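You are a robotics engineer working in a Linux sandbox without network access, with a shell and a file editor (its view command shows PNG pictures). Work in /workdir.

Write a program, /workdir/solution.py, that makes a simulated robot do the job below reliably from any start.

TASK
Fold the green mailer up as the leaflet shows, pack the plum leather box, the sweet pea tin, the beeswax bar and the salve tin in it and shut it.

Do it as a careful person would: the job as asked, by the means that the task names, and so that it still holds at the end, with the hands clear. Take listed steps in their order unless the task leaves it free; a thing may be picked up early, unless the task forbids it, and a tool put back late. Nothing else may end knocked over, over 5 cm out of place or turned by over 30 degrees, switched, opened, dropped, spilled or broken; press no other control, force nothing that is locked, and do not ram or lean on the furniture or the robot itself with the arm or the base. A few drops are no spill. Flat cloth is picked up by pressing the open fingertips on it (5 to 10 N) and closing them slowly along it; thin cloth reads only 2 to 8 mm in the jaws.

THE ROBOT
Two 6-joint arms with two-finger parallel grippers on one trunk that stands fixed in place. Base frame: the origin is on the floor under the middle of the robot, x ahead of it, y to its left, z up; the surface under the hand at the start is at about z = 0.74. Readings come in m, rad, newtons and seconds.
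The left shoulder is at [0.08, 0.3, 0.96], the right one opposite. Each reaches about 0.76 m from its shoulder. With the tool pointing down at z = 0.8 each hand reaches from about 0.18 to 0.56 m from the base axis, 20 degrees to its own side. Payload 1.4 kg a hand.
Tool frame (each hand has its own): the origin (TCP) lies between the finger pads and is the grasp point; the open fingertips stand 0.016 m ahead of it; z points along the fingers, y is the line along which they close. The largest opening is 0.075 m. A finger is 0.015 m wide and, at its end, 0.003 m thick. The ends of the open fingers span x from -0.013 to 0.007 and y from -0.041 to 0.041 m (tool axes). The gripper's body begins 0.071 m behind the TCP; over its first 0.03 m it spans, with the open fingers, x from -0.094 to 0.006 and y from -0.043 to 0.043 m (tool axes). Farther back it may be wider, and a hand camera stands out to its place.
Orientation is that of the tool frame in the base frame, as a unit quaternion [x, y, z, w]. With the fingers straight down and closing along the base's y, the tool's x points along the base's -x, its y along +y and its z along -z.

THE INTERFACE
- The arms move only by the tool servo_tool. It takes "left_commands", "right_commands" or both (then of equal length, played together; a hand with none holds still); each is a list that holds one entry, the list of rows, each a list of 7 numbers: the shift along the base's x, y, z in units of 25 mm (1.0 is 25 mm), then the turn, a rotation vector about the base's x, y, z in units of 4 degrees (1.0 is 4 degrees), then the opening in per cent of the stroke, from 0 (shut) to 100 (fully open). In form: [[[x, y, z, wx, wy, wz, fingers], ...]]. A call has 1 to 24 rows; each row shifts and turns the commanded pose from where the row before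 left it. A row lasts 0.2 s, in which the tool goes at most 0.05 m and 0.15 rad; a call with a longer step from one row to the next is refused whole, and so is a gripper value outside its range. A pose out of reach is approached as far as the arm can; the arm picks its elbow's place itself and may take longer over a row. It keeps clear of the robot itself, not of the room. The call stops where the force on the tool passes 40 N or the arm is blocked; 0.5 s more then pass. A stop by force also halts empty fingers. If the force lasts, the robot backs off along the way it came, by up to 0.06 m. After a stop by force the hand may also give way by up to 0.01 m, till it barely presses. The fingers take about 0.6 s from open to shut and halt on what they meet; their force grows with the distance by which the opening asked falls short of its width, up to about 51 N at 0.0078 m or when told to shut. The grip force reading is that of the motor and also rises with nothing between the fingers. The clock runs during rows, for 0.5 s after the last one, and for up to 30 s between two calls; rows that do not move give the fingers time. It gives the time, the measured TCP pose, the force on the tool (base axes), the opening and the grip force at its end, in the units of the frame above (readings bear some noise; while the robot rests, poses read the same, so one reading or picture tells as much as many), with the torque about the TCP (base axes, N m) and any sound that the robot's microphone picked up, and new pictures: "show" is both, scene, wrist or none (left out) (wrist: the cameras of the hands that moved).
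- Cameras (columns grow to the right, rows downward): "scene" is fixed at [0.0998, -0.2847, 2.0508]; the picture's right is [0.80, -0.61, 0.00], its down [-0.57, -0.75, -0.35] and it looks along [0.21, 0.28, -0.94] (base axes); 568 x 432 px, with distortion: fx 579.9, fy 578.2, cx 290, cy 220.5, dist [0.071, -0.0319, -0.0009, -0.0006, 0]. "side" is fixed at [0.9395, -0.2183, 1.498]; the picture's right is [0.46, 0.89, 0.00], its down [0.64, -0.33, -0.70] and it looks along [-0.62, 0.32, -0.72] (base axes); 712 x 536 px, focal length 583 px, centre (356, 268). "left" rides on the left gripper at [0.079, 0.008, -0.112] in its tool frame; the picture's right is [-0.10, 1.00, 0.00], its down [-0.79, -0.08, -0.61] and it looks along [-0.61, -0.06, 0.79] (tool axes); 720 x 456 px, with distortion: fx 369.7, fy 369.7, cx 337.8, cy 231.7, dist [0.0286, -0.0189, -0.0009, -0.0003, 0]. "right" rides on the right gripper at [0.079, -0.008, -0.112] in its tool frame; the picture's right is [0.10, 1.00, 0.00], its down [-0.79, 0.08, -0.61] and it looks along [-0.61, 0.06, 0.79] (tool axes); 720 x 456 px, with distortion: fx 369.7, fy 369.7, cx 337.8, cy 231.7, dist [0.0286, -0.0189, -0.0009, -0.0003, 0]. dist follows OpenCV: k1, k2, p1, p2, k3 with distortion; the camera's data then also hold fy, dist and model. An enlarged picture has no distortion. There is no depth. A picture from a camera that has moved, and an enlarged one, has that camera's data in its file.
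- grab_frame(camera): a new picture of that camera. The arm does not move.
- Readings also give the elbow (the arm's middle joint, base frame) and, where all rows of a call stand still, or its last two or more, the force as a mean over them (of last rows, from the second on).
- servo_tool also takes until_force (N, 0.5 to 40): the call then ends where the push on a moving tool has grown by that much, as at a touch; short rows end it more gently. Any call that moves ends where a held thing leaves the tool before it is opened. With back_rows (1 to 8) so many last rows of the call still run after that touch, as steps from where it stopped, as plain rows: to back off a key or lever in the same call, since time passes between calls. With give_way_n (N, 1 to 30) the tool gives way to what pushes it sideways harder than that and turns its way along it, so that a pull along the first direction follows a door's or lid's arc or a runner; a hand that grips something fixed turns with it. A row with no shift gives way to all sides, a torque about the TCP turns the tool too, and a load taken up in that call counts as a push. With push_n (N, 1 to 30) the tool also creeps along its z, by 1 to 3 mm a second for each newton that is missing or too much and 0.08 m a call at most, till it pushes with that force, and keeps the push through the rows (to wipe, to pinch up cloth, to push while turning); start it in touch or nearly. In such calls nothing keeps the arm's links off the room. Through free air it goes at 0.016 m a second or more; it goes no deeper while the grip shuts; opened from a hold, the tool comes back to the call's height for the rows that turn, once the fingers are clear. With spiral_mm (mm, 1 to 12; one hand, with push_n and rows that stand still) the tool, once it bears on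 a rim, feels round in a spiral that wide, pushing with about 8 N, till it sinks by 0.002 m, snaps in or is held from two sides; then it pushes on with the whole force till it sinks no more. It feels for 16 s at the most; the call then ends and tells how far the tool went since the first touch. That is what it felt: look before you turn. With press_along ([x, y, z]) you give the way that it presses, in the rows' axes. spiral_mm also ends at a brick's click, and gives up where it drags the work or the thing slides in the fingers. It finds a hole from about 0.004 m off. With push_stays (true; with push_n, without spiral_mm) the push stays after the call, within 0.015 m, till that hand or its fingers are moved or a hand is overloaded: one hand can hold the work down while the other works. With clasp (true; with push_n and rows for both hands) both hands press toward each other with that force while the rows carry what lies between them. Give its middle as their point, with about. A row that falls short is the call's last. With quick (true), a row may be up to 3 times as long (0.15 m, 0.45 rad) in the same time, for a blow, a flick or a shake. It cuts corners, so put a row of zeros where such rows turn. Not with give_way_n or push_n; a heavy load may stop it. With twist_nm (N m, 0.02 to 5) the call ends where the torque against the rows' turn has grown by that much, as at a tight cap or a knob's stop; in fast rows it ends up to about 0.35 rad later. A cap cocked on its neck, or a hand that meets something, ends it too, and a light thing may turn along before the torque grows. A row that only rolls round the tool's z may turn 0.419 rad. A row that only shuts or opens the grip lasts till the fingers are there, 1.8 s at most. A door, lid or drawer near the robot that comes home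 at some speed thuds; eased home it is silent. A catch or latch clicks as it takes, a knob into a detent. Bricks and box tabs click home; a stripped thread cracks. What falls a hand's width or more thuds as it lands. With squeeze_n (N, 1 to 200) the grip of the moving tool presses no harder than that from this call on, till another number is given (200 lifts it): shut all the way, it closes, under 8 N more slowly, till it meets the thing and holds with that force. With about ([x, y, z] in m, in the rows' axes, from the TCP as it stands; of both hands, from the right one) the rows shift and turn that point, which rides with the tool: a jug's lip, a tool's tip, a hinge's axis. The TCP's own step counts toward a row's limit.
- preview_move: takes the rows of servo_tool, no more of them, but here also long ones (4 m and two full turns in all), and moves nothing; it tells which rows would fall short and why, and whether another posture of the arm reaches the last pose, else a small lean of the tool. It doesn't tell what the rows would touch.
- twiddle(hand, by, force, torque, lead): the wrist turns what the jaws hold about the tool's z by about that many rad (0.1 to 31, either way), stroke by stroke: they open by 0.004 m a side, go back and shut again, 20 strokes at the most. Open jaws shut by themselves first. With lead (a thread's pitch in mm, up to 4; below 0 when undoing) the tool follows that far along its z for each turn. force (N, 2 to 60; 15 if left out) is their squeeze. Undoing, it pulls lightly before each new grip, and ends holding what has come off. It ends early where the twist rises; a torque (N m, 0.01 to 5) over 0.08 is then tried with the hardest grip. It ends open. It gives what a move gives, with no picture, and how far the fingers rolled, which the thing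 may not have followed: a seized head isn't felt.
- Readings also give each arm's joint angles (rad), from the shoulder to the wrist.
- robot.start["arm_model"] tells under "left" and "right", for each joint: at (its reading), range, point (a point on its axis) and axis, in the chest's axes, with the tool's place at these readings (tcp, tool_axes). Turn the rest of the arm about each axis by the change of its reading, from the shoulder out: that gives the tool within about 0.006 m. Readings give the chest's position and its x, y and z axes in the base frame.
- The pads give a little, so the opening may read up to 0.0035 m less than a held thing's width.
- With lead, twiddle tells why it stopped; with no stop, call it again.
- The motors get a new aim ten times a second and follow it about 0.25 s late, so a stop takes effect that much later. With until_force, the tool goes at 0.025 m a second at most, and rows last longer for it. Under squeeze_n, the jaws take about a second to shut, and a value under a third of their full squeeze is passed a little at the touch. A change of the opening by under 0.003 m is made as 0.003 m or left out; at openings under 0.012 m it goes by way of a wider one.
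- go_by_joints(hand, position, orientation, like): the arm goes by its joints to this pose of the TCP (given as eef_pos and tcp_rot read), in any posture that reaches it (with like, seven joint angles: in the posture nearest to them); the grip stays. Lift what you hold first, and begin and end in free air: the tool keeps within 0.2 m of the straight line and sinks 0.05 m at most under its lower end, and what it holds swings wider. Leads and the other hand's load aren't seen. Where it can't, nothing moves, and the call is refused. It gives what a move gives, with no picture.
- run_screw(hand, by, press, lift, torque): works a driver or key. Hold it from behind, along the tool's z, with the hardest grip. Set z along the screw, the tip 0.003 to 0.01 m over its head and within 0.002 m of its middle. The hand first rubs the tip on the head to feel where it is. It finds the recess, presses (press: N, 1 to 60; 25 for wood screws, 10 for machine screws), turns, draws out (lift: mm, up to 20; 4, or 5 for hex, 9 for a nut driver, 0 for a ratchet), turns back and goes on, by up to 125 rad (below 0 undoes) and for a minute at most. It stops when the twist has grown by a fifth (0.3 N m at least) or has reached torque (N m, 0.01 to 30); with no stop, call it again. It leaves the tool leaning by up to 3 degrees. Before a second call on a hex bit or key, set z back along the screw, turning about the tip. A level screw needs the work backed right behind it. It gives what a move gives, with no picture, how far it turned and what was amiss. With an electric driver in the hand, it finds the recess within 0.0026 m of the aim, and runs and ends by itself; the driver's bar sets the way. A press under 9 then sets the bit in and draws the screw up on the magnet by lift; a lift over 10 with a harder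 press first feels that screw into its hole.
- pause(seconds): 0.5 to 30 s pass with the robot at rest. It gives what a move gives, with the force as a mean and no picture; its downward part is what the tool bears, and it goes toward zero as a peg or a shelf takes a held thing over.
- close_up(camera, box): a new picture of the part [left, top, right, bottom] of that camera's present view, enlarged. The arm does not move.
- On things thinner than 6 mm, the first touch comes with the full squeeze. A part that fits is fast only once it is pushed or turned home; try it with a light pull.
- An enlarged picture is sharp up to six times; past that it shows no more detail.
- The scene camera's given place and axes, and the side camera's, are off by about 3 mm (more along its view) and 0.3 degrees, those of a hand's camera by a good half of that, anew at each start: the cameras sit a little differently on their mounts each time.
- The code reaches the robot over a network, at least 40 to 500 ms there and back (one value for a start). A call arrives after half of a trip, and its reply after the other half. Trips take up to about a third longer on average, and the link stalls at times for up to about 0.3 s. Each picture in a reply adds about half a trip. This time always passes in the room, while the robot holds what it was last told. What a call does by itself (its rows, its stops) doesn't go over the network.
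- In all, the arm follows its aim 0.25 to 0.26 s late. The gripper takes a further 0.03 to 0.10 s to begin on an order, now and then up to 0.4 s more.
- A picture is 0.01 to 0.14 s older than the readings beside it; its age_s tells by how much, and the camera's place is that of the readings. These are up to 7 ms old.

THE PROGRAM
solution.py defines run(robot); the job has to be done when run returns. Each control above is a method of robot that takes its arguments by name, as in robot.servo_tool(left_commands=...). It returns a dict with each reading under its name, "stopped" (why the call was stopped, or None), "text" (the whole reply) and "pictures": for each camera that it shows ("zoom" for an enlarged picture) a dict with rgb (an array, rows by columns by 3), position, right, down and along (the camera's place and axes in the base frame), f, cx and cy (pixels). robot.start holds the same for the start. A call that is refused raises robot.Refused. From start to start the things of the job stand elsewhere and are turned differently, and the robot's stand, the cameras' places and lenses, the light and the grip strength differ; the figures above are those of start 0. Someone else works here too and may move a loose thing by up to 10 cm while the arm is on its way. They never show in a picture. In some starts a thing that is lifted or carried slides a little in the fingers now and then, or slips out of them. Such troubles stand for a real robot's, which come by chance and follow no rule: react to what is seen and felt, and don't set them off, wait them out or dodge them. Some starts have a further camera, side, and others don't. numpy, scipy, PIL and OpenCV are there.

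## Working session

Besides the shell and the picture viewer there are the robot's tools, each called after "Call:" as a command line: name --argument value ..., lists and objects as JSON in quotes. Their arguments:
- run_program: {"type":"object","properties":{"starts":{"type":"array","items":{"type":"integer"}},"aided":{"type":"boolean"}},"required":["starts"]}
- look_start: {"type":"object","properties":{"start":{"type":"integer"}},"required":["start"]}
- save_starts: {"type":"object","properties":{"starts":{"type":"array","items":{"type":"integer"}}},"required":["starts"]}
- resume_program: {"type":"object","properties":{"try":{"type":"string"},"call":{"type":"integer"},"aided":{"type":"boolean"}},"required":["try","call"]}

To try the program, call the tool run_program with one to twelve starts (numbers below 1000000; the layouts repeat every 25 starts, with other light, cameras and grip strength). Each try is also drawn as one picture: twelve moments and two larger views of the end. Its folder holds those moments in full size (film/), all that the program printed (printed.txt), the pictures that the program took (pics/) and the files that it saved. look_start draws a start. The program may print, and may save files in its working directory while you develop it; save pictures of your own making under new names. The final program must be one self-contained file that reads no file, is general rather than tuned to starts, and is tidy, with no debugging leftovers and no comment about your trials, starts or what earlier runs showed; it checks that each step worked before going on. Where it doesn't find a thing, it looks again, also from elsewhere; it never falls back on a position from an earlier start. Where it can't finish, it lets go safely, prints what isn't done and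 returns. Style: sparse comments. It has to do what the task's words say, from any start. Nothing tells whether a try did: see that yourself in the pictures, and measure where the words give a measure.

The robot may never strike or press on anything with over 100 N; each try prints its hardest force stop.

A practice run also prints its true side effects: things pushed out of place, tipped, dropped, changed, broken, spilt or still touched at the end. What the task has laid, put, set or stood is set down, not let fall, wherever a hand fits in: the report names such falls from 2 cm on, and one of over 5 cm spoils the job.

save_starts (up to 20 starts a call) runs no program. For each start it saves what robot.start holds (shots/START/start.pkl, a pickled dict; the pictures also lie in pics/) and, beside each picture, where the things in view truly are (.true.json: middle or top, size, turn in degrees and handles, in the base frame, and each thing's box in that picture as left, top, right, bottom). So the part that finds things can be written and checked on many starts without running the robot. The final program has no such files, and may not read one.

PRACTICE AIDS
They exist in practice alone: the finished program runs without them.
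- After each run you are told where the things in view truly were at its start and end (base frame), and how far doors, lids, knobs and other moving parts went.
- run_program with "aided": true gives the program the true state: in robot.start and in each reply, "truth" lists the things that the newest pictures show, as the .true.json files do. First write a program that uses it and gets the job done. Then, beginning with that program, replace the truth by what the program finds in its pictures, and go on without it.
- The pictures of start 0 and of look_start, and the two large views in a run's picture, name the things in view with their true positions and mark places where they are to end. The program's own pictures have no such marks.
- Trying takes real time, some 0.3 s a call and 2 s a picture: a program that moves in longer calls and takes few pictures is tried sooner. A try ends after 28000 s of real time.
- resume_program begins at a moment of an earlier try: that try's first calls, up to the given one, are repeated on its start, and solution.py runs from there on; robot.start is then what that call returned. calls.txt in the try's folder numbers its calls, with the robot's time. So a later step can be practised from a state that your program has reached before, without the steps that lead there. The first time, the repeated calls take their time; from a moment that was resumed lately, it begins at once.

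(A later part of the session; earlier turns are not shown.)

```bash
cd /workdir; sed -n 331,640p src/g_work.py
```

```text
            return [edge, *arc]
        self.move({hand: [Aim(edge.T, push=0.75 * down), Aim(edge.T, push=edge.push + down / 2)]}, 0.005)
        miss = self.arms[hand].T[:3, 3] - edge.T[:3, 3]
        log('   miss', (miss @ self.belief.M[:3, :3] * 1000).round(1))
        if abs(miss @ out) < 0.011:
            return [Aim(shifted(aim.T, miss), aim.gap, aim.push) for aim in arc]

    def leave(self, hand, out, more=0.0):
        T = self.arms[hand].aim.T
        self.move({hand: [Aim(shifted(T, d * out + h * EZ)) for d, h in ((0.003, 0), (0.014, 0.012), (0.014 + more, 0.03 + more))]}, 0.015)

    def plan_pry(self, hand, wall):
        ear, way = f'{hand} {wall} ear', SIDE[hand] * EY
        keys = self.edge_keys(ear, ear, 0.1666 * way, way, 1, steps(0, 44, 9), ((0, 44), (5, 4.4)), ([0], [0]), ([0], [5]), ([0], [50]))
        places = [(SIDE[hand] * PANELS[wall].axis[1] * x, 0) for x in mm(88, 96, 104)]
        return self.plan_across(hand, way, 1, keys, places, [(a, a, (a / 1.8) ** 2) for a in range(-12, 13, 4)], [ear], ('floor', wall))

    def pry(self, plan, fold, more=0.0):
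        """Lift a flat panel by the friction of a finger pad against its edge."""
        arc = self.meet(plan)
        if arc:
            self.belief.loosen(fold, rad(15))
            self.move({plan.hand: arc}, 0.009)
            self.report()
        self.leave(plan.hand, SIDE[plan.hand] * self.belief.M[:3, 1], more)

    def plan_grip(self, hand):
        """A grip on the front wall, from its present slant to upright."""
        M, s, now = self.belief.M, SIDE[hand], self.belief.angles['front']
        axis, strokes, wish = (PANELS['front'].point, EY), [], []
        for y, lean, steeper in product((45, 60, 75), (8, 16, 24), (0, 5, 10)):
            upright = by_tip(rot(EX, -s * rad(lean)) @ facing(-EZ, s * EY), mm(-66.5, s * y, 41))
            arc = [hinge(*axis, rad(a - 90)) @ upright for a in np.linspace(max(now, min(now + 25 + 0.8 * steeper, 62 + steeper)), 87, 4)]
            first = by_tip(arc[0][:3, :3], apply(hinge(*axis, rad(now - 90)) @ upright, TIP))
            strokes.append(M @ [shifted(first, -0.05 * first[:3, 2]), first, *arc])
            wish.append(((y - 60) / 10) ** 2 + ((lean - 16) / 5) ** 2 + (steeper / 2.5) ** 2)
        stations = [Station(self.room(hand, None, without, True), 0.04) for without in ([], ['front'])]
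        stations += [Station(self.space({'front': a}, ['front']), 0, -CLAMP * EZ * (a > 86)) for a in np.linspace(max(now, 65), 87, 4)]
        best, worst = choose(hand, np.array(strokes), stations, wish)
        log('   grip', hand, round(worst), best)
        if worst < TIGHT:
            entry, first, *arc = strokes[best]
            return Plan(worst, hand, Aim(entry, 0.04), [Aim(first, 0.04)] + [Aim(T, 0, -3 * EZ) for T in arc])

    def grip_front(self, plan):
        """Grip the front wall and stand it upright; this hand then holds the mailer."""
        hand, (first, shut, *arc) = plan.hand, self.begin(plan)
        self.move({hand: [Aim(shifted(first.T, -0.03 * first.T[:3, 2]))]}, 0.012)
        self.settle([hand], 0.004)
        self.move({hand: [first]}, 0.012)
        self.move({hand: [Aim(first.T, 0.018), Aim(shut.T, 0, -EZ, 3)]}, rest=2, squeeze_n=40)
        self.let_go()
        self.arrange({OTHER[hand]: PARKED[OTHER[hand]]}, True)
        self.move({hand: arc + [Aim(arc[-1].T, 0, -CLAMP * EZ)]}, 0.008, 0.06)
        self.hold(hand, -0.045 * arc[-1].T[:3, 2], 'front')
        self.belief.set('front', rad(87), rad(3))

    def plan_bridge(self, hand):
        """The open fingers' slanted edges laid across both ears of one side, which holds the front and the back upright."""
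        s, ear, now = SIDE[hand], f'{hand} back ear', self.belief.angles['back']
        angles, ears, gap = steps(now, max(now + 1, 89.5), 10), [ear, f'{hand} front ear'], 0.067
        frames = [self.belief.poses({'back': a})[ear] for a in angles]
        options, strokes = list(product((36, 40, 45, 50), (-0.01, 0, 0.012), (-10, 0, 10))), []
        for lean, along, turn in options:
            R = self.belief.M[:3, :3] @ rot(EZ, rad(turn)) @ rot(EX, -s * rad(lean)) @ facing(-EZ, -s * EY)
            bar = SLANT + along * unit((-88, 0, -73)) + EY * np.sign(R[:, 1] @ self.belief.M[:3, 0]) * (gap / 2 + 0.0025)
            path = [by_tip(R, apply(frame, mm(129.5, s * 134, 1.4)), bar) for frame in frames]
            strokes.append([shifted(path[0], 0.03 * EZ), *path])
        pushes = [-crease('back', a, now - 3) / 0.029 * frame[:3, 0] for a, frame in zip(angles, frames)]
        stations = [Station(self.room(hand), gap)] + [Station(self.room(hand, {'back': a}, ears), gap, push) for a, push in zip(angles, pushes)]
        stations[-1].push = -BRIDGE * EZ
        best, worst = choose(hand, np.array(strokes), stations, [((lean - 41) / 4) ** 2 + (along / 0.008) ** 2 + (turn / 4) ** 2 for lean, along, turn in options])
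        log('   bridge', hand, round(worst), options[best])
        if worst < TIGHT:
            entry, *path = strokes[best]
            return Plan(worst, hand, Aim(entry, gap), [Aim(T, gap, push) for T, push in zip(path, pushes)])

    def bridge(self, plan):
        hand, path = plan.hand, self.begin(plan)
        self.arms[hand].contact = SLANT
        self.move({hand: [Aim(shifted(path[0].T, 0.008 * EZ))]}, 0.012)
        self.settle([hand], 0.004)
        self.belief.loosen('back', rad(15))
        self.move({hand: path + [Aim(path[-1].T, push=-BRIDGE * EZ, rows=3)]}, 0.006)
        self.report()
        self.hold(hand, 0.03 * EZ, 'ears')
        self.belief.set('front', rad(87), rad(2))
        self.belief.set('back', rad(88), rad(2))

    def draw_walls(self, front, back):
        """Turn the front and the back inward by these angles, with the jaws that bridge their ears."""
        aim, M, swing = self.arms[self.holding].aim, self.belief.M, (front - back) / 2
        roll = 0.86 * swing + 2.3 * (self.belief.angles['back'] > 91)
        T = shifted(hinge(apply(aim.T, SLANT), M[:3, 1], -rad(roll)) @ aim.T, 0.0012 * swing * M[:3, 0])
        self.move({self.holding: [Aim(T, np.clip(aim.gap - 0.0011 * (front + back), 0.054, STROKE), aim.push, 3)]})
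        for wall, angle in (('front', front), ('back', back)):
            self.belief.set(wall, self.belief[wall][0] + rad(0.8 * angle), rad(2))

    def flap_height(self, hand):
        return apply(self.belief.poses()[f'{hand} inner'], FLAP_END * SIDE[hand] * EY)[2] - TABLE_Z

    def plan_flap(self, hand, angles, force, depth, tilt):
        """The fingertip lies flat on the table as it meets the edge, and leans clear of the wing once that is up."""
        outer, top, inner = SIDES[hand]
        way = SIDE[hand] * EY
        keys = self.edge_keys(outer, inner, FLAP_END * way, way, 1, angles, force, depth, tilt, ([0], [60]), (top, inner))
        leans = [(-SIDE[hand] * a, -SIDE[hand] * b, (a / 0.8) ** 2 + ((b - a) / 12) ** 2) for a in (0, 4, 8) for b in range(-8, 33, 8)]
        return self.plan_across(hand, way, 1, keys, [(x, 0) for x in mm(-16, -8, 0, 8, 16)], leans, SIDES[hand], turning=(33, 110))

    def plan_side(self, hand):
        outer, top, inner = SIDES[hand]
        way = SIDE[hand] * EY
        keys = self.edge_keys(outer, inner, FLAP_END * way, way, -1, steps(self.belief.angles[outer], 80, 12), ((35, 60), (2.2, 1.4)),
                              ([0], [24]), ([0], [11]), ((35, 70), (52, 70)), (top, inner))
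        for first, second, radius, tilt, force, drag, outside in ROLL:
            state = {outer: 90, top: first, inner: second}
            frame = panel_poses(np.eye(4), state)[inner]
            tip = apply(frame, (0.1831 + radius / 1000) * way)
            u, push = tip @ way + 0.003 * (first < 70), force * frame[:3, 2] + drag * frame[:3, :3] @ way
            keys.append(Key(state, (u, tip[2]), tilt, min(outside / 1000 - u, 0.07), (min(push @ way, 0), push[2])))
        places = [(-SIDE[hand] * x, ((x - 0.02) / 0.008) ** 2) for x in mm(12, 20, 27, 34)]
        leans = [(-SIDE[hand] * a, -SIDE[hand] * b, ((b - a) / 12) ** 2 + ((b - 42) / 3) ** 2) for a in range(0, 33, 8) for b in (39, 42, 45)]
        touched = [outer, top, inner, f'{hand} front ear', f'{hand} back ear']
        return self.plan_across(hand, way, -1, keys, places, leans, touched, signs=[SIDE[hand]], after=self.cramp)

    def cramp(self, hand, T):
        """How much the robot's stand is in the way of a press with the palm from these poses."""
        q = self.belief.joints(hand, palm_down(T))
        room = stand_room(*body(hand, q + give(hand, q, -26 * EZ, PALM), 0.01, COARSE))
        return np.minimum((500 * np.maximum(STAND_MARGIN - room, 0)) ** 2, 60)

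    def roll_side(self, plan):
        """Pry a side up, roll its inner wall over and squeeze it home; this hand then grips the side."""
        hand, arc = plan.hand, self.meet(plan)
        out = SIDE[hand] * self.belief.M[:3, 1]
        if not arc:
            return self.leave(hand, out)
        for fold in SIDES[hand]:
            self.belief.loosen(fold, rad(25))
        self.move({hand: arc[:-4]}, 0.012)
        self.report()
        self.move({hand: arc[-4:]}, 0.007)
        self.report()
        self.seat(hand)

    def pinch(self, hand, squeeze):
        """Shut the jaws on a side wall; returns the pose into which the wall has drawn them."""
        arm, across = self.arms[hand], self.belief.M[:3, 1]
        self.move({hand: [Aim(arm.aim.T, 0)]}, rest=2, squeeze_n=squeeze)
        return shifted(arm.aim.T, across * ((arm.T - arm.aim.T)[:3, 3] @ across))

    def seat(self, hand):
        """Pinch a rolled side shut and press its tabs home with the palm; this hand then grips the side."""
        arm, clicks = self.arms[hand], self.clicks
        for name, angle in zip(SIDES[hand], (90, 90, 80)):
            self.belief.set(name, rad(angle), rad(4))
        T = arm.aim.T
        try:
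            for force in (14, 26, 30, 30):
                T = self.pinch(hand, 50) if force > 14 else T
                if arm.gap < 0.005:
                    break
                self.report()
                low, arm.contact = palm_down(T), PALM
                self.bear(hand, [Aim(T, 0, rows=2), Aim(low, 0, -10 * EZ, 4)], force, squeeze_n=6)
                self.report()
                if self.clicks >= clicks + 2:
                    break
                self.move({hand: [Aim(low, 0, -2 * EZ), Aim(T, 0, rows=2)]})
        finally:
            if self.clicks == clicks:
                arm.contact = TIP
                self.move({hand: [Aim(T, 0.04, rows=3), Aim(shifted(T, 0.03 * EZ)), Aim(shifted(T, 0.1 * EZ), SPAN)]}, 0.015, squeeze_n=200)
                for name in SIDES[hand]:
                    self.belief.set(name, rad(rest_after(90)), rad(15))
            else:
                self.belief.lock(SIDES[hand] + ['front', 'back'] * bool(self.belief.locked))
        if self.clicks > clicks:
            self.bear(hand, [Aim(low, 0, -8 * EZ, 2)], CLAMP, squeeze_n=30)
            self.hold(hand, 0.075 * EZ, 'side')

    def bear(self, hand, path, force, **options):
        """Follow a path and press down at its end, with as much of this force as the robot allows."""
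        for force in range(force, 9, -4):
            with suppress(TooNear, Stopped):
                return self.move({hand: path + [Aim(path[-1].T, push=-force * EZ, rows=max(0.25 * force - 2, 1))]}, 0.004, rest=2, **options)

    def plan_astride(self, hand):
        """The open jaws lowered over a folded side wall."""
        options = list(product((42, 34, 50, 26, 58), (-12, -24, 0, -36)))
        poses = self.belief.M @ np.array([by_tip(rot(EY, -rad(lean)) @ DOWN, mm(x, SIDE[hand] * 104.5, 42)) for lean, x in options])
        strokes = np.stack([pose(p=0.05 * EZ) @ poses, poses, poses], 1)
        stations = [Station(self.room(hand), 0.036), Station(self.room(hand, None, SIDES[hand]), 0.036),
                    Station(self.space(None, SIDES[hand] + [f'{hand} wing']), 0.01, -CLAMP * EZ)]
        best, worst = choose(hand, strokes, stations, [abs(lean - 41) / 5 + abs(x + 14) / 10 for lean, x in options])
        log('   astride', hand, round(worst), options[best])
        if worst < TIGHT:
            return Plan(worst, hand, Aim(strokes[best, 0], 0.036), [Aim(poses[best], 0.036)])

    def grip_side(self, hand):
        """Hold the box by a side wall."""
        if not (self.holding == hand and self.grip == 'side'):
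            self.let_go()
            aim, = self.begin(best_plan([self.plan_astride(hand)], 'side wall'))
            self.move({hand: [Aim(shifted(aim.T, 0.04 * EZ), rows=2), aim]}, 0.012)
            T = self.pinch(hand, 35)
            self.hold(hand, 0.05 * EZ, 'side')
            if self.arms[hand].gap < 0.004:
                self.let_go()
                raise Failure('the grip missed the side wall')
            self.move({hand: [Aim(T, 0, -CLAMP * EZ, 3)]})

    def plan_hoist(self, hand, wall, states):
        """A grip on both edges of a raised ear that takes its wall through these states."""
        s, frames = SIDE[hand], np.array([self.belief.poses(state)[wall] for state in states])
        options = list(product((1, -1), range(-8, 49, 8)))
        grips = [by_tip(rot(EX, -s * rad(lean)) @ facing(-EZ, x * EY), mm(-100 * PANELS[wall].axis[1], s * (133 - lean / 6), 3.3 + 0.1 * abs(lean)))
                 for x, lean in options]
        strokes = np.array([[frames[0] @ shifted(T, 0.04 * EZ), *(frames @ T), frames[-1] @ T @ pose(p=-0.025 * EZ)] for T in grips])
        stations = [Station(self.room(hand, alone=True), STROKE)]
        stations += [Station(self.room(hand, state, [f'{hand} {wall} ear'], True), 0.064) for state in states + states[-1:]]
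        best, worst = choose(hand, strokes, stations, [(lean / 12) ** 2 for _, lean in options])
        log('   hoist', hand, wall, round(max(state[wall] for state in states)), round(worst), options[best])
        if worst < TIGHT:
            entry, *path, _ = strokes[best]
            plan = Plan(worst, hand, Aim(entry, STROKE), [Aim(T, STROKE, -1.3 * EZ) for T in path])
            plan.states = states
            return plan

    def hoist(self, plan):
        hand, (grip, *arc) = plan.hand, self.begin(plan)
        up = unit((plan.entry.T - plan.path[0].T)[:3, 3])
        self.move({hand: [Aim(shifted(grip.T, 0.022 * up))]}, 0.012)
        self.settle([hand], 0.003)
        self.move({hand: [Aim(shifted(grip.T, 0.007 * up))]}, 0.008)
        self.touch({hand: [Aim(grip.T, push=-EZ)]})
        self.move({hand: [Aim(grip.T, 0, -EZ)]}, rest=2, squeeze_n=SQUEEZE)
        self.hold(hand, -0.04 * grip.T[:3, 2], 'ear')
        if self.arms[hand].gap < 0.05:
            raise Failure('the grip missed the ear')
        self.move({hand: [Aim(B.T, 0, B.push, 0.01 + 3 * np.allclose(A.T, B.T)) for A, B in zip((grip, *arc), arc)]}, 0.01, 0.08)
        self.way_out = -0.04 * arc[-1].T[:3, 2]
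        self.report()

    def behind(self, hand, names, spot, frame):
        """Puts the shut fingers, however they are turned, against the panels' outer face with their tips at the spot."""
        centres, radii, jaws = FINE[hand]
        near = np.flatnonzero((jaws != 0) & (centres[:, 2] > -0.03))
        centres, radii = centres[near] - TIP, radii[near]

        def place(R):
            X = centres @ R.transpose(0, 2, 1) @ frame[:3, :3]
            flat = (X[..., :2] + spot[:2]).reshape(-1, 2)
            over = np.min([PANELS[name].beyond(flat) for name in names], 0).reshape(X.shape[:2]) < 0.003
            sink = np.where(over, X[..., 2] + radii, 0).max(1)
            points = apply(frame, spot) - sink[:, None] * frame[:3, 2]
            return by_tip(R, points), (sink / 0.003) ** 2 + 8 * (1 + R[:, 2, 2]) ** 2 + 4 * (1 - R[:, :, 2] @ frame[:3, 2])

        return place

    def under_wing(self, hand, T, gap, space):
        """A free pose from which the fingertips pass well under the wing's edge."""
        s, frame = SIDE[hand], self.belief.poses()[f'{hand} wing']
        options = list(product((195, 210, 225), (170, 178), (-12, -15), (0, 6, 12, 18)))
        poses = np.array([by_tip(rot(frame[:3, 0], s * rad(dip)) @ T[:3, :3], apply(frame, mm(x, s * y, z))) for x, y, z, dip in options])
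        return poses[np.argmin(space.cost(hand, poses, gap, 0.004) + [dip / 3 + x / 10 + y / 4 + z for x, y, z, dip in options])]

    def plan_push(self, hand, names, spots, states, supports=('floor',), press=0, way_in=None, tight=TIGHT, boxes=()):
        frames = [self.belief.poses(state)[names[0]] for state in states]
        spots, stations, other = np.broadcast_to(spots, (len(states), 3)), [], OTHER[hand]
        for k, (state, frame, spot) in enumerate(zip(states, frames, spots)):
            fold, angle = next(iter(state.items()))
            lever = np.linalg.norm(np.cross(spot - PANELS[fold].point, PANELS[fold].axis))
            push = crease(fold, angle, states[0][fold]) / lever * frame[:3, 2] - press * (k == len(states) - 1) * EZ
            stations.append(Station(self.room(hand, state), 0, push, self.behind(hand, names, spot, frame)))
            stations[-1].space.boxes += boxes
        path, worst = steer(hand, stations)
        for again in (True, False):
            if worst > tight:
                log('   steer', hand, worst)
                return None
            aims = [Aim(T, 0, station.push) for T, station in zip(path, stations)]
            plan = self.held(worst, hand, None, aims, states, supports)
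            if plan:
                space = self.room(hand) if plan.hold is None else self.space().beside(other, plan.hold, SPAN, -HOLD * EZ)
                plan.entry, plan.states = Aim((way_in or self.way_off)(hand, path[0], 0, space), 0), states
                return plan
            if again:
                points, pushes = np.array([T[:3, 3] for T in path]), np.array([station.push for station in stations])
                guess = [station.space.beside(hand, by_tip(facing(f[:3, 2] * 0.3 - EZ - 0.7 * SIDE[hand] * EY, -EX), p), 0)
                         for station, f, p in zip(stations, frames, points)]
                hold = self.holder(other, supports, guess, points, pushes)[0]
                for station in stations:
                    station.space = station.space.beside(other, hold, SPAN, -HOLD * EZ)
                path, worst = steer(hand, stations)

    def push(self, plan):
        """Fold through the plan's states with shut fingertips."""
        hand, path = plan.hand, self.begin(plan)
        fold, angle = next(iter(plan.states[-1].items()))
        self.move({hand: path[:1]}, 0.008)
        self.belief.loosen(fold, rad(30))
        self.move({hand: path[1:]}, 0.014)
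        self.report()
        self.creased(fold, angle)
        rests, other = self.belief.angles, self.arms[OTHER[hand]].aim
        back = [aim.T for aim, state in zip(path, plan.states) if state[fold] > rests[fold] - 25]
        off = self.way_off(hand, back[0], 0, self.space().beside(OTHER[hand], other.T, other.gap, other.push))
        self.move({hand: [Aim(T) for T in back[::-1] + [off]]}, 0.025)
```

```bash
cd /workdir; cut -c1-230 runs/052_start312/log.txt | grep -E 'STEP|TROUBLE|LOOK|RESULT|Could' | head -60
```

```text
STEP 1 find the mailer 1 place [0. 0. 0.] None None
   LOOK [346, 302] 3 7s dM [-2.5, 0.5] -0.3  
   LOOK [401, 366] 6 12s dM [-1.9, 0.6] -0.3  
   LOOK [480, 401] 9 17s dM [-2.0, 0.7] -0.4  
STEP 2 start the back wall 1 place [ 0.349 -0.072 16.38 ] None None
   LOOK [110, 106] 38 63s dM [-1.5, 1.7] -0.2  
   LOOK [840, 780] 48 74s dM [-2.3, -0.0] -0.3  
TROUBLE Failure('the ear did not rise') 
   LOOK [902, 843] 57 82s dM [-2.5, -0.4] -0.3  
STEP 3 start the back wall 2 place [ 0.349 -0.07  16.326] None None
   LOOK [108, 103] 61 94s dM [-2.6, -0.3] -0.4  Rwing:0(-2)
   LOOK [757, 717] 71 105s dM [-2.5, -0.7] -0.3  Rbe:20
   LOOK [144, 129] 74 115s dM [-2.6, -0.5] -0.3  Rbe:20
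   LOOK [849, 764] 88 137s dM [-2.3, -1.8] -0.2  Rbe:18 back:26 front:1
STEP 4 fold the back wall 1 place [ 0.388 -0.088 -2.806] None None
   LOOK [67, 53] 93 156s dM [-2.4, -1.5] -0.2  Rbe:18 back:26? front:1?
   LOOK [872, 825] 102 172s dM [-1.6, -1.7] -0.3  Lbe:-6 Lwing:1 Rbe:-2 Rfe:1 Rinner:0(-2) back:143?(74) front:1? lid:1
STEP 5 start the front wall 1 place [ 0.388 -0.088 -2.652] right None
   LOOK [116, 98] 108 194s dM [-2.6, -1.8] -0.3  Lbe:-6 Lfe:1 Ltop:1 Lwing:1 Rbe:-2 Rfe:1 back:74 front:1 lid:1
   LOOK [791, 726] 118 204s dM [-1.7, -1.7] -0.3  Lbe:-6 Lfe:1 Ltop:1 Lwing:1? Rbe:-2? Rfe:20 back:74 lid:1?
   LOOK [109, 106] 121 215s dM [-1.7, -1.4] -0.2  Lbe:-6 Lfe:1 Ltop:1 Lwing:1? Rbe:-2 Rfe:20 back:74 lid:1
   LOOK [757, 712] 133 229s dM [-1.7, -1.2] -0.5  Lbe:-6? Lfe:1? Ltop:1? Lwing:1? Rbe:-2 Rfe:20 back:70 front:6
STEP 6 fold the back wall 2 place [ 0.38  -0.089 -4.534] right ear
   LOOK [226, 217] 136 242s dM [-2.1, -1.3] -0.5  Lbe:-6 Lfe:1? Ltop:1 Lwing:1 Rbe:-2 Rfe:20 back:70? front:6
TROUBLE Stopped('a hand was held up (stopped in row 19 (left hand): the force on the tool passed its limit at 40 N (the readings are from after the stop); the commanded pose is now the measured one)') 
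   LOOK [588, 520] 145 254s dM [-2.0, -2.1] -0.1  Lbe:-6 Lfe:1?(-11) Louter:-0(5) Ltop:1(-10) Lwing:1 Rbe:-2 Rfe:20 back:94 front:6
   LOOK [689, 640] 154 279s dM [-2.6, -1.8] 0.3  Lbe:-6 Lfe:1? Linner:-0?(5) Louter:0(2) Ltop:1(-6) Lwing:1 Rbe:-2 Rfe:20 Rinner:-0(-2) Rtop:0(2) back:78 front:6 lid:1
STEP 7 start the front wall 2 place [ 0.325 -0.111 22.707] None None
TROUBLE NoPlan('no hand can get at the front wall') 
   LOOK [779, 709] 160 286s dM [-2.7, -1.8] 0.3  Lbe:-6 Lfe:1? Linner:-0?(6) Ltop:1?(-4) Lwing:1 Rbe:-2 Rfe:20 Rinner:-0(-3) Rtop:0(3) back:74 front:6 lid:1?
STEP 8 start the front wall 3 place [ 0.325 -0.111 22.704] None None
TROUBLE NoPlan('no hand can get at the front wall') 
   LOOK [758, 689] 165 292s dM [-2.9, -1.8] 0.3  Lbe:-6 Lfe:1? Linner:-0?(5) Ltop:1(-3) Lwing:1 Rbe:-2 Rfe:20 Rinner:-0(-5) Rtop:0(5) back:74? front:6 lid:1?
STEP 9 start the front wall 4 place [ 0.325 -0.111 22.707] None None
TROUBLE NoPlan('no hand can get at the front wall') 
   LOOK [759, 689] 169 292s dM [-2.9, -1.7] 0.3  Lbe:-6 Lfe:1? Linner:-0?(3) Ltop:1(-2) Lwing:1 Rbe:-2 Rfe:20 Rinner:-0(-6) Rtop:0(6) back:74? front:6 lid:1?
STEP 10 start the front wall 5 place [ 0.325 -0.111 22.709] None None
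TROUBLE NoPlan('no hand can get at the front wall') 
   LOOK [758, 690] 173 292s dM [-2.9, -1.7] 0.3  Lbe:-6 Lfe:1? Linner:-0?(2) Lwing:1 Rbe:-2 Rfe:20 Rinner:-0(-8) Rtop:0(8) back:74? front:6 lid:1?
STEP 11 start the front wall 6 place [ 0.325 -0.111 22.71 ] None None
TROUBLE NoPlan('no hand can get at the front wall') 
   LOOK [759, 688] 177 292s dM [-3.0, -1.7] 0.3  Lbe:-6 Lfe:1? Lwing:1 Rbe:-2 Rfe:20 Rinner:-0(-10) Rtop:0(9) back:74? front:6 lid:1?
RESULT start the front wall
```

```bash
cd /workdir; cut -c1-260 runs/052_start312/log.txt | sed -n '/STEP 4/,/STEP 7/p'; sed -n 118,150p runs/052_start312/calls.txt | cut -c1-200; ls runs/052_start312 runs/052_start312/film
```

```text
STEP 4 fold the back wall 1 place [ 0.388 -0.088 -2.806] None None
CHECKPOINT 04 88 t=136.9 19:50:46 cpu 33
   plan left 8 0 53.6 [ -22. -194.   18.]
89 149s l [190, 172, 54] e[0, 2, 13] F[-9, -1, 3] g0 r [-26, -188, 29] e[-2, 5, -4] F[-5, 1, 1] g71  
90 151s l [190, 170, 41] e[1, 1, -2] F[-10, -1, 3] g0 r [-26, -192, 32] e[-1, 0, -1] F[-5, 2, 1] g71  
91 153s r [-26, -192, 10] e[-1, 0, -2] F[-1, 0, 2] g71  
92 156s r [-25, -192, 4] e[0, 0, 1] F[-2, -1, 22] g71  
   LOOK [67, 53] 93 156s dM [-2.4, -1.5] -0.2  Rbe:18 back:26? front:1?
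94 159s l [203, 114, 43] e[1, 2, -3] F[-10, 3, 4] g0  
95 165s l [19, 68, 92] e[-1, 1, 59] F[-7, 3, 5] g0  
96 167s l [16, 68, 50] e[-5, -2, 18] F[3, 0, 22] g0  
   MID 97 167s dM [-2.4, -1.5] -0.2  Lbe:-12(0) Lwing:1(-1) Rbe:-12(19) Rfe:1 back:143(25) front:1? lid:8(-0)
98 172s l [143, 114, 143] e[-1, 0, -2] F[8, -1, -2] g0  
   LOOK [872, 825] 102 172s dM [-1.6, -1.7] -0.3  Lbe:-6 Lwing:1 Rbe:-2 Rfe:1 Rinner:0(-2) back:143?(74) front:1? lid:1
STEP 5 start the front wall 1 place [ 0.388 -0.088 -2.652] right None
CHECKPOINT 05 102 t=172.2 19:53:10 cpu 39
   hoist right front 55 356 (1, 32)
   hoist right front 48 27 (1, 24)
   hoist right front 41 0 (1, 16)
   across right 0 0.0 (((-0.088), 0), -1, (0, 0, 0.0))
   plan right 0 0 6.5 [-50.  64.  19.]
   hoist left front 55 11 (1, 48)
   across left 0 0.0 (((0.088), 0), 1, (0, 0, 0.0))
   plan left 0 0 6.5 [-50. -32.  19.]
103 180s r [-24, -191, 34] e[0, 1, 2] F[1, 0, -1] g71  
104 188s l [-71, 60, 57] e[-21, -4, 24] F[-4, 4, 1] g70 r [-80, -158, 40] e[8, -5, 3] F[4, 1, -1] g50  
105 189s l [-50, 65, 30] e[0, 1, -3] F[-4, 4, 1] g70 r [-88, -153, 38] e[0, 0, 1] F[4, 0, -1] g50  
106 191s l [-51, 66, 8] e[-1, 2, -3] F[0, 0, 1] g70  
107 194s l [-50, 63, 6] e[0, -1, 3] F[-1, 1, 23] g70  
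   LOOK [116, 98] 108 194s dM [-2.6, -1.8] -0.3  Lbe:-6 Lfe:1 Ltop:1 Lwing:1 Rbe:-2 Rfe:1 back:74 front:1 lid:1
109 196s r [-90, -152, 10] e[-1, 0, 0] F[0, 0, 3] g50  
110 198s r [-88, -153, 0] e[0, 0, -2] F[0, -1, 2] g50  
111 200s r [-88, -143, 0] e[0, -1, -2] F[-3, -5, 2] g50  
   miss [ 0.3 -1.5 -2. ]
112 202s r [-88, -126, 43] e[0, 1, 1] F[0, -2, -2] g50  
   MID 113 202s dM [-2.6, -1.8] -0.3  Lbe:-6 Lfe:1 Ltop:1 Lwing:1? Rbe:-2? Rfe:46(1) back:74 lid:1?
      force right [ 0.2  4.3 -1.1] ff [-0.   4.4 -1.3]
114 204s r [-89, -139, 74] e[-1, 1, 1] F[0, 2, -2] g50  
   LOOK [791, 726] 118 204s dM [-1.7, -1.7] -0.3  Lbe:-6 Lfe:1 Ltop:1 Lwing:1? Rbe:-2? Rfe:20 back:74 lid:1?
   hoist right front 55 359 (1, 32)
   hoist right front 48 28 (1, 24)
   hoist right front 41 0 (1, 16)
119 210s l [-48, 64, 34] e[2, 0, 1] F[2, -2, -2] g70  
120 215s l [-98, 386, 174] e[-2, 1, 1] F[4, -1, 0] g40 r [-100, -130, 46] e[0, 0, 1] F[3, 1, -2] g75  
   LOOK [109, 106] 121 215s dM [-1.7, -1.4] -0.2  Lbe:-6 Lfe:1 Ltop:1 Lwing:1? Rbe:-2 Rfe:20 back:74 lid:1
122 217s r [-101, -131, 26] e[-1, -1, -1] F[0, 1, 2] g75  
123 219s r [-100, -130, 12] e[0, 0, 0] F[1, 0, 2] g75  
124 220s r [-102, -131, 4] e[-2, 0, -1] F[0, 1, 3] g75  
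125 223s r [-102, -131, 3] e[-2, -1, -2] F[-1, 0, 1] g60  
126 227s r [-88, -131, 22] e[2, 0, -4] F[-1, 1, 0] g32 stopped in row 11 (right hand): the held thing left the tool; the commanded pose is now th 
128 229s r [-87, -131, 22] e[2, -1, -4] F[-3, 1, 2] g0  
   MID 129 229s dM [-9.7, -1.8] -2.2  Lbe:-6? Lfe:1 Ltop:1? Lwing:1? Rbe:-2 Rfe:20 back:70(74) front:6(0)
      force right [-0.3  0.1 -0.8] ff [ 0.   0.  -1.3]
   LOOK [757, 712] 133 229s dM [-1.7, -1.2] -0.5  Lbe:-6? Lfe:1? Ltop:1? Lwing:1? Rbe:-2 Rfe:20 back:70 front:6
STEP 6 fold the back wall 2 place [ 0.38  -0.089 -4.534] right ear
CHECKPOINT 06 133 t=229.1 19:56:17 cpu 45
134 240s l [118, 171, 120] e[-7, 1, 3] F[-7, -1, 1] g0  
135 242s l [123, 171, 113] e[-1, 1, -4] F[-7, -1, 2] g0  
   LOOK [226, 217] 136 242s dM [-2.1, -1.3] -0.5  Lbe:-6 Lfe:1? Ltop:1 Lwing:1 Rbe:-2 Rfe:20 back:70? front:6
137 246s l [135, 100, 141] e[-1, -1, -3] F[-7, 1, 2] g0  
138 250s l [4, 86, 11] e[-16, 15, -20] F[1, -1, 1] g0 stopped in row 19 (left hand): the force on the tool passed its limit at 40 N (the reading ['stops so far: 1, the hardest at 40 N']
141 254s r [-76, -133, 23] e[1, -1, -3] F[2, 0, -3] g0  ['stops so far: 1, the hardest at 40 N']
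TROUBLE Stopped('a hand was held up (stopped in row 19 (left hand): the force on the tool passed its limit at 40 N (the readings are from after the stop); the commanded pose is now the measured one)') 
   LOOK [588, 520] 145 254s dM [-2.0, -2.1] -0.1  Lbe:-6 Lfe:1?(-11) Louter:-0(5) Ltop:1(-10) Lwing:1 Rbe:-2 Rfe:20 back:94 front:6
146 272s r [-68, -99, 23] e[2, -1, -3] F[2, 0, -2] g0  ['stops so far: 1, the hardest at 40 N']
147 273s r [-69, -99, 24] e[0, 0, -2] F[2, 1, -1] g24  ['stops so far: 1, the hardest at 40 N']
148 275s r [-50, -116, 53] e[-2, 1, -2] F[-2, 1, -1] g24  ['stops so far: 1, the hardest at 40 N']
149 277s l [112, 101, 11] e[0, 1, -1] F[-8, 3, 3] g0  ['stops so far: 1, the hardest at 40 N']
150 279s r [-52, -153, 83] e[3, -2, -4] F[0, 2, -2] g24  ['stops so far: 1, the hardest at 40 N']
   LOOK [689, 640] 154 279s dM [-2.6, -1.8] 0.3  Lbe:-6 Lfe:1? Linner:-0?(5) Louter:0(2) Ltop:1(-6) Lwing:1 Rbe:-2 Rfe:20 Rinner:-0(-2) Rtop:0(2) back:78 front:6 lid:1
STEP 7 start the front wall 2 place [ 0.325 -0.111 22.707] None None
118 206.4 s grab_frame
119 209.8 s servo_tool
120 214.8 s servo_tool
121 215.2 s grab_frame
122 217.1 s servo_tool
123 218.6 s servo_tool
124 220.3 s servo_tool
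125 223.0 s servo_tool
126 226.9 s servo_tool
127 227.9 s go_by_joints
128 229.1 s servo_tool
129 229.4 s close_up
130 230.1 s close_up
131 230.7 s close_up
132 231.3 s grab_frame
133 231.9 s grab_frame
134 240.4 s servo_tool
135 241.7 s servo_tool
136 242.1 s grab_frame
137 245.6 s servo_tool
138 250.3 s servo_tool
139 251.3 s go_by_joints
140 252.4 s go_by_joints
141 254.1 s servo_tool
142 254.5 s close_up
143 255.1 s close_up
144 255.7 s grab_frame
145 256.3 s grab_frame
146 271.7 s servo_tool
147 273.0 s servo_tool
148 274.7 s servo_tool
149 276.8 s servo_tool
150 279.0 s servo_tool
runs/052_start312:
calls.txt
ck_01.pkl
ck_02.pkl
ck_03.pkl
ck_04.pkl
ck_05.pkl
ck_06.pkl
ck_07.pkl
ck_08.pkl
ck_09.pkl
ck_10.pkl
ck_11.pkl
ck_end.pkl
data.pkl
film
film.png
log.txt
pics
printed.txt
solution.py

runs/052_start312/film:
00_0s.png
01_17s.png
02_41s.png
03_65s.png
04_83s.png
05_102s.png
06_118s.png
07_149s.png
08_188s.png
09_223s.png
10_272s.png
11_313s.png
```

```bash
cd /workdir; cat src/e_motion.py; cat pp.py
```

```text
FLEX, BACKLASH = mm(1.3, 1.3, 1.3, 9, 14, 10), mm(2.7, 0.7, 0, 2.2, 1.8, 1.8)
FRICTION, FRICTION_RISE = mm(6.3, 9.5, 1, 9, 9, 9), mm(1.5, 1.6, 3.5, 6, 9, 6)
WRIST_LAG = np.array([0, 0, 0, 0.8, 0.8, 0.8])


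def loads(hand, q, push, contact=TIP):
    """Torque on each joint from the arm's weight and from the fingertips' push."""
    T, points, axes = joint_frames(hand, q)
    masses = ((1.4, points[1:3].mean(0), 2), (1.0, points[2:4].mean(0), 3), (0.45, points[4], 4), (0.9, apply(T, (-0.03, 0, -0.09)), 6))
    weight = sum(9.81 * mass * np.cross(centre - points, axes)[:, 2] * (np.arange(6) < joints) for mass, centre, joints in masses)
    return weight - give(hand, q, push, contact) * STIFFNESS


def slack(load, way):
    """How far each link stands from where its motor reads."""
    return FLEX * load + BACKLASH * np.clip(4 * load - way * np.maximum(1 - np.abs(4 * load), 0), -1, 1)


class Aim:
    """A wanted true tool pose, with the jaws' opening and the force that the fingertips are to exert."""

    def __init__(self, T, gap=None, push=(0, 0, 0), rows=0.01):
        self.T, self.gap, self.push, self.rows = T, gap, np.array(push, float), rows


class Arm:
    """Turns wanted poses into commands that allow for the joints' offsets, friction and softness."""

    contact = TIP

    def __init__(self, hand, reading, belief):
        self.hand, self.belief = hand, belief
        self.read(reading)
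        self.restart(STROKE)

    def read(self, reading):
        self.q = np.delete(reading[self.hand + '_joint angles'], 2)
        self.gap = reading[self.hand + '_finger_gap']
        self.force = np.array(reading[self.hand + '_ft_force'])

    def restart(self, gap):
        self.way, self.trim, self.push = np.zeros(6), np.zeros(6), np.zeros(3)
        self.wanted, self.path = self.q, self.links
        self.sent, self.aim = joint_frames(self.hand, self.q)[0], Aim(self.T, gap)

    @property
    def links(self):
        return self.q + slack(loads(self.hand, self.q, self.push, self.contact), self.way)

    @property
    def T(self):
        return self.belief.tool(self.hand, self.links)

    def command(self, aim):
        """The joint angles that are wanted, and those to be asked for."""
        free = self.belief.joints(self.hand, aim.T)
        q = np.clip(free, Q_MIN + 0.02, Q_MAX - 0.02)
        if np.any(q != free):
            aim = Aim(self.belief.tool(self.hand, q), aim.gap, aim.push)
        moved, load = q - self.path, loads(self.hand, q, aim.push, self.contact)
        self.way = np.clip(self.way + moved / 0.002, -1, 1)
        self.trim = self.trim * np.exp(-np.abs(moved) / 0.03)
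        self.path, self.wanted, self.aim, self.push = q, q - slack(load, self.way), aim, aim.push
        return q, self.wanted + self.way * (FRICTION + FRICTION_RISE * np.abs(load)) + self.trim + give(self.hand, q, aim.push, self.contact)

    def correct(self):
        """Lean on each joint that has stuck short of its place."""
        miss = self.wanted - self.q
        off = np.abs(miss) > np.array([1.5, 1.5, 1.5, 3, 3, 8]) / 1000
        turned = off & (np.sign(miss) != self.way)
        self.trim = np.where(turned, 0, self.trim + off * np.clip(miss, -0.012, 0.012))
        self.way = np.where(off, np.sign(miss), self.way)

    def follow(self, aims):
        """The poses to ask for, with a lead for the wrist, which lags behind the other joints."""
        first = self.path
        path, asked = (np.array(part) for part in zip(*map(self.command, aims)))
        path = np.vstack([first, path, path[-1]])
        asked += WRIST_LAG * (path[2:] - path[:-2]) / 2
        return joint_frames(self.hand, np.clip(asked, Q_MIN + 0.01, Q_MAX - 0.01))[0]

    def rows_to(self, T, gap, n):
        rows, self.sent = [row(self.sent, T, gap, n)] * n, T
        return rows


def row(A, B, gap, parts=1):
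    shift, turn = (B[:3, 3] - A[:3, 3]) / 0.025, deg(rotvec(B[:3, :3] @ A[:3, :3].T)) / 4
    return [float(v) for v in (*shift / parts, *turn / parts, np.clip(100 * gap / STROKE, 0, 100))]


def spread(last, path, step, turn):
    """One aim a row along a list of aims, at an even pace."""
    aims = [last]
    for aim in path:
        aims.append(Aim(aim.T, aims[-1].gap if aim.gap is None else aim.gap, aim.push, aim.rows))
    lengths = [max(d / step, a / turn, np.linalg.norm(A.push - B.push) / 8, B.rows)
               for A, B in zip(aims, aims[1:]) for d, a in [distance(A.T, B.T)]]
    marks = np.r_[0, np.cumsum(lengths)]

    def at(share):
        k = min(np.searchsorted(marks, share * marks[-1] - 1e-9), len(lengths))
        A, B, t = aims[k - 1], aims[k], (share * marks[-1] - marks[k - 1]) / lengths[k - 1]
        return Aim(between(A.T, B.T, t), A.gap + t * (B.gap - A.gap), A.push + t * (B.push - A.push))

    return marks[-1], at


class Rig:
    def __init__(self, robot):
        self.robot, self.belief, self.clicks = robot, Belief(), 0
        self.arms = {hand: Arm(hand, robot.start, self.belief) for hand in HANDS}

    def call(self, control, **arguments):
        reply = getattr(self.robot, control)(**arguments)
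        self.clicks += ''.join(re.findall('heard:.*', reply['text'])).count('click')
        if 'left_joint angles' in reply:
            for arm in self.arms.values():
                arm.read(reply)
        return reply

    def move(self, paths, step=0.025, turn=0.11, rest=0, carrying=False, **options):
        """Take the hands together along their lists of aims."""
        saved = {hand: dict(vars(arm)) for hand, arm in self.arms.items()}
        paths = {hand: spread(self.arms[hand].aim, path, step, turn) for hand, path in paths.items()}
        count = int(np.ceil(max(length for length, _ in paths.values())))
        aims = {hand: [at(min(k / count, 1)) for k in range(1, count + rest + 2)] for hand, (_, at) in paths.items()}
        asked = {hand: self.arms[hand].follow(aims[hand]) for hand in paths}
        rows, sent, gaps = self.cut_up(asked, {hand: [aim.gap for aim in aims[hand]] for hand in paths})
        if not self.allowed(sent, saved):
            for hand, arm in self.arms.items():
                vars(arm).update(saved[hand])
            raise TooNear('the arms would come too near each other')
        done = 0
        while done < len(sent['left']):
            reply = self.call('servo_tool', **{hand + '_commands': [r[done:done + 24]] for hand, r in rows.items()}, **options)
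            if not carrying and 'left the tool' in (reply['stopped'] or ''):
                done = min(done + int(re.search(r'\d+', reply['stopped'])[0]), len(sent['left']) - 1)
                self.resume(paths)
                for hand in paths:
                    self.arms[hand].sent = joint_frames(hand, self.arms[hand].q)[0]
                rows, sent, gaps = self.cut_up({hand: sent[hand][done:] for hand in paths}, {hand: gaps[hand][done:] for hand in paths})
                done = 0
            elif reply['stopped'] or 'out of reach' in reply['text']:
                for hand in paths:
                    self.realign(hand)
                if reply['stopped']:
                    self.resume(paths)
                raise Stopped(f"a hand was held up ({reply['stopped'] or 'out of reach'})")
            else:
                done += 24

    def cut_up(self, asked, gaps):
        """Rows that are short enough, with the poses and openings that they lead to."""
        rows, sent, openings = {hand: [] for hand in asked}, {hand: [] for hand in HANDS}, {hand: [] for hand in asked}
        for k in range(max(map(len, asked.values()))):
            n = int(np.ceil(max(max(d / 0.049, a / 0.148, 1) for hand in asked for d, a in [distance(self.arms[hand].sent, asked[hand][k])])))
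            for hand in asked:
                rows[hand] += self.arms[hand].rows_to(asked[hand][k], gaps[hand][k], n)
                openings[hand] += [gaps[hand][k]] * n
            for hand, arm in self.arms.items():
                sent[hand] += [arm.sent] * n
        return rows, {hand: np.array(poses) for hand, poses in sent.items()}, openings

    def allowed(self, sent, saved):
        """Where the way is tight, ask the robot whether it would follow it."""
        balls = {hand: body(hand, solve_joints(hand, poses), self.arms[hand].aim.gap, COARSE) for hand, poses in sent.items()}
        room = apart(*balls.values())
        for X, radii in balls.values():
            room = np.minimum(room, stand_room(X, radii))
        tight = [k for k in np.argsort(room)[:8] if room[k] < 0.022]
        if not tight:
            return True
        rows = {}
        for hand, poses in sent.items():
            picked = [saved[hand]['sent'], *poses[sorted({*tight, *range(0, max(tight), len(poses) // 15 + 1)})]]
            rows[hand + '_commands'] = [[row(A, B, self.arms[hand].aim.gap) for A, B in zip(picked, picked[1:])]]
        return 'fall short' not in self.call('preview_move', **rows)['text']

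    def realign(self, hand):
        """Make the place where a hand has stopped its commanded one."""
        arm = self.arms[hand]
        T = joint_frames(hand, arm.q)[0]
        with suppress(self.robot.Refused):
            self.call('go_by_joints', hand=hand, position=T[:3, 3].tolist(), orientation=Rot.from_matrix(T[:3, :3]).as_quat().tolist())
        arm.restart(arm.aim.gap)
        arm.sent = T

    def resume(self, moved):
        """A stop also ends the press of the hand that stood still; let it press again."""
        for hand in set(HANDS) - set(moved):
            aim = self.arms[hand].aim
            self.realign(hand)
            if aim.push.any():
                self.move({hand: [Aim(aim.T, aim.gap, aim.push, 3)]})

    def settle(self, hands, within=0.002, tries=2):
        for _ in range(tries):
            late = [hand for hand in hands if distance(self.arms[hand].T, self.arms[hand].aim.T)[0] > within]
            if not late:
                return
            for hand in late:
                self.arms[hand].correct()
            self.move({hand: [self.arms[hand].aim] for hand in late})
"""pp.py RUN COLS W call... : montage of the pictures that these calls took"""
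import sys,glob,subprocess
run=sys.argv[1]; P=[p for p in sorted(glob.glob(f'runs/{run}/pics/*.png'),key=lambda p:int(p.split('/')[-1].split('_')[0])) if '/000_' not in p]
C=[int(l.split()[0]) for l in open(f'runs/{run}/calls.txt') if l[0].isdigit() and l.split()[-1] in('close_up','grab_frame')]
C=C[-len(P):]
F=[P[C.index(int(n))] for n in sys.argv[4:]]; print(len(C),len(P),F)
subprocess.run(['python3','mont.py',*sys.argv[2:4],*F])
```

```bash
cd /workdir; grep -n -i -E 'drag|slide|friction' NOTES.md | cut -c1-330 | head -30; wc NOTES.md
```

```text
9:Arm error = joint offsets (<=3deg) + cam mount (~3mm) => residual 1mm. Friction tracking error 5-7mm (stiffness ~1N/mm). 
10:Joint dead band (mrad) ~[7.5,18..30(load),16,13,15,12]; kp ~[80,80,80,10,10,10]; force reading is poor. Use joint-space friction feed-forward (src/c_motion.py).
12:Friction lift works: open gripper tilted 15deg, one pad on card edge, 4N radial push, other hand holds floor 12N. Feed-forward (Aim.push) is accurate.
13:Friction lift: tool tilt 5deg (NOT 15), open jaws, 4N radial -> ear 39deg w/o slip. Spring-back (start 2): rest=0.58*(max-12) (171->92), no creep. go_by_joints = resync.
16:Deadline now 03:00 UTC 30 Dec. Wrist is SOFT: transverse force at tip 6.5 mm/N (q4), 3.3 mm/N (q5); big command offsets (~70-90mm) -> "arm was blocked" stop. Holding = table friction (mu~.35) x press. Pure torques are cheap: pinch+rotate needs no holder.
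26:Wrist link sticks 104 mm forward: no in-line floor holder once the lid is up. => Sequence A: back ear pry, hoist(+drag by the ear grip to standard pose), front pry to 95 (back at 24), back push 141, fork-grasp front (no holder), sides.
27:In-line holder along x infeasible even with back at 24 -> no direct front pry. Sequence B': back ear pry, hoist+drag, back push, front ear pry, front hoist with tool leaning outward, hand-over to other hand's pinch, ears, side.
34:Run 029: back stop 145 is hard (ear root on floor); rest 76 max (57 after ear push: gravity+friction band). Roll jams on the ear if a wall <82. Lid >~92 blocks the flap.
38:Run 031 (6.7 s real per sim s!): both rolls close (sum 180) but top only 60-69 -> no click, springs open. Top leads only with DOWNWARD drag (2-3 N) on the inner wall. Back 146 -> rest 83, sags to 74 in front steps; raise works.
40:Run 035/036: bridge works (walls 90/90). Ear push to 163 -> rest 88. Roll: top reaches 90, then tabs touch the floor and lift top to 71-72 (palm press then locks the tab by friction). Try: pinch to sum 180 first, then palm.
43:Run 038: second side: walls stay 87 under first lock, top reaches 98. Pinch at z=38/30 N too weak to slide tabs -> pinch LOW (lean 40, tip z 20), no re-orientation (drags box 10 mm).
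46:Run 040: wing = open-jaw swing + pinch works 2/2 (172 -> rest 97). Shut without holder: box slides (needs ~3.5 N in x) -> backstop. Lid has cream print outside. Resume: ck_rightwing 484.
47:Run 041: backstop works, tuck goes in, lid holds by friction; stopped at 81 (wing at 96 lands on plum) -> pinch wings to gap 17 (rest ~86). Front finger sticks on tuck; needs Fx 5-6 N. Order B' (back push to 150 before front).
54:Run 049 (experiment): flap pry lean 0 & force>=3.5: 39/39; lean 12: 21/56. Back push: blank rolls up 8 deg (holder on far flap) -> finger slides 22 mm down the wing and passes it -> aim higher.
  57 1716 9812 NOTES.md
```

```bash
cd /workdir; cut -c1-250 runs/052_start317/log.txt | grep -E 'STEP|TROUBLE|RESULT|Could' | head -60; cat runs/052_start317/printed.txt | tail -12 | cut -c1-300
```

```text
STEP 1 find the mailer 1 place [0. 0. 0.] None None
STEP 2 start the back wall 1 place [ 0.415  0.083 25.953] None None
STEP 3 fold the back wall 1 place [ 0.382  0.01  -4.995] None None
STEP 4 start the front wall 1 place [ 0.381  0.01  -4.821] right None
STEP 5 stand the front wall up 1 place [ 0.38   0.011 -3.834] left ear
STEP 6 fold the left front ear 1 place [ 0.381  0.014 -2.519] right front
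STEP 7 fold the left back ear 1 place [ 0.381  0.014 -2.591] right front
STEP 8 raise the back wall 1 place [ 0.381  0.014 -2.637] right front
STEP 9 brace the walls 1 place [ 0.381  0.014 -2.668] right front
STEP 10 fold the right front ear 1 place [ 0.382  0.014 -2.655] left ears
STEP 11 fold the right back ear 1 place [ 0.381  0.014 -2.704] left ears
STEP 12 lift the right side 1 place [ 0.381  0.015 -2.777] left ears
STEP 13 lift the right side 2 place [ 0.381  0.015 -2.879] left ears
STEP 14 fold the right side 1 place [ 0.381  0.014 -3.077] left ears
STEP 15 lift the left side 1 place [ 0.38   0.015 -3.247] right side
STEP 16 fold the left side 1 place [ 0.38   0.015 -3.25 ] right side
STEP 17 centre the box 1 place [ 0.381  0.014 -3.34 ] left side
STEP 18 pack item 1 of 4 1 place [ 0.381  0.014 -3.34 ] left side
TROUBLE Failure('the plum leather box is not where it was') 
STEP 19 find the plum leather box 1 place [ 0.381  0.021 -3.75 ] None None
STEP 20 pack item 1 of 4 2 place [ 0.381  0.021 -3.75 ] None None
STEP 21 pack item 2 of 4 1 place [ 0.381  0.021 -3.765] None None
STEP 22 pack item 3 of 4 1 place [ 0.381  0.021 -3.644] None None
STEP 23 pack item 4 of 4 1 place [ 0.38   0.021 -3.769] None None
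TROUBLE Failure('the sweet pea tin has moved') 
STEP 24 pack item 4 of 4 2 place [ 0.38   0.021 -3.68 ] None None
STEP 25 pack item 4 of 4 3 place [ 0.38   0.021 -3.68 ] None None
TROUBLE Failure('the sweet pea tin has moved') 
STEP 26 pack item 4 of 4 4 place [ 0.38   0.021 -3.654] None None
STEP 27 check the contents 1 place [ 0.381  0.021 -3.631] None None
STEP 28 centre the packed box 1 place [ 0.38   0.021 -3.671] None None
STEP 29 fold the tuck 1 place [ 0.407  0.002 -0.59 ] left side
STEP 30 fold the left wing 1 place [ 0.408  0.002 -1.266] right side
STEP 31 fold the right wing 1 place [ 0.406  0.001 -0.089] right side
TROUBLE Stopped('a hand has not got to its place') 
STEP 32 fold the right wing 2 place [ 0.405  0.003 -0.367] left side
TROUBLE Stopped('a hand has not got to its place') 
STEP 33 fold the right wing 3 place [ 0.405  0.003 -0.443] left side
TROUBLE Stopped('a hand has not got to its place') 
STEP 34 fold the right wing 4 place [ 0.405  0.003 -0.515] left side
TROUBLE Stopped('a hand has not got to its place') 
STEP 35 fold the right wing 5 place [ 0.405  0.003 -0.575] left side
TROUBLE Stopped('a hand has not got to its place') 
STEP 36 fold the right wing 6 place [ 0.405  0.003 -0.63 ] left side
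TROUBLE Stopped('a hand has not got to its place') 
RESULT fold the right wing
Could not pack item 1 of 4 at this try: the plum leather box is not where it was
Could not pack item 4 of 4 at this try: the sweet pea tin has moved
Could not pack item 4 of 4 at this try: the sweet pea tin has moved
Could not fold the right wing at this try: a hand has not got to its place
Could not fold the right wing at this try: a hand has not got to its place
Could not fold the right wing at this try: a hand has not got to its place
Could not fold the right wing at this try: a hand has not got to its place
Could not fold the right wing at this try: a hand has not got to its place
Could not fold the right wing at this try: a hand has not got to its place
```

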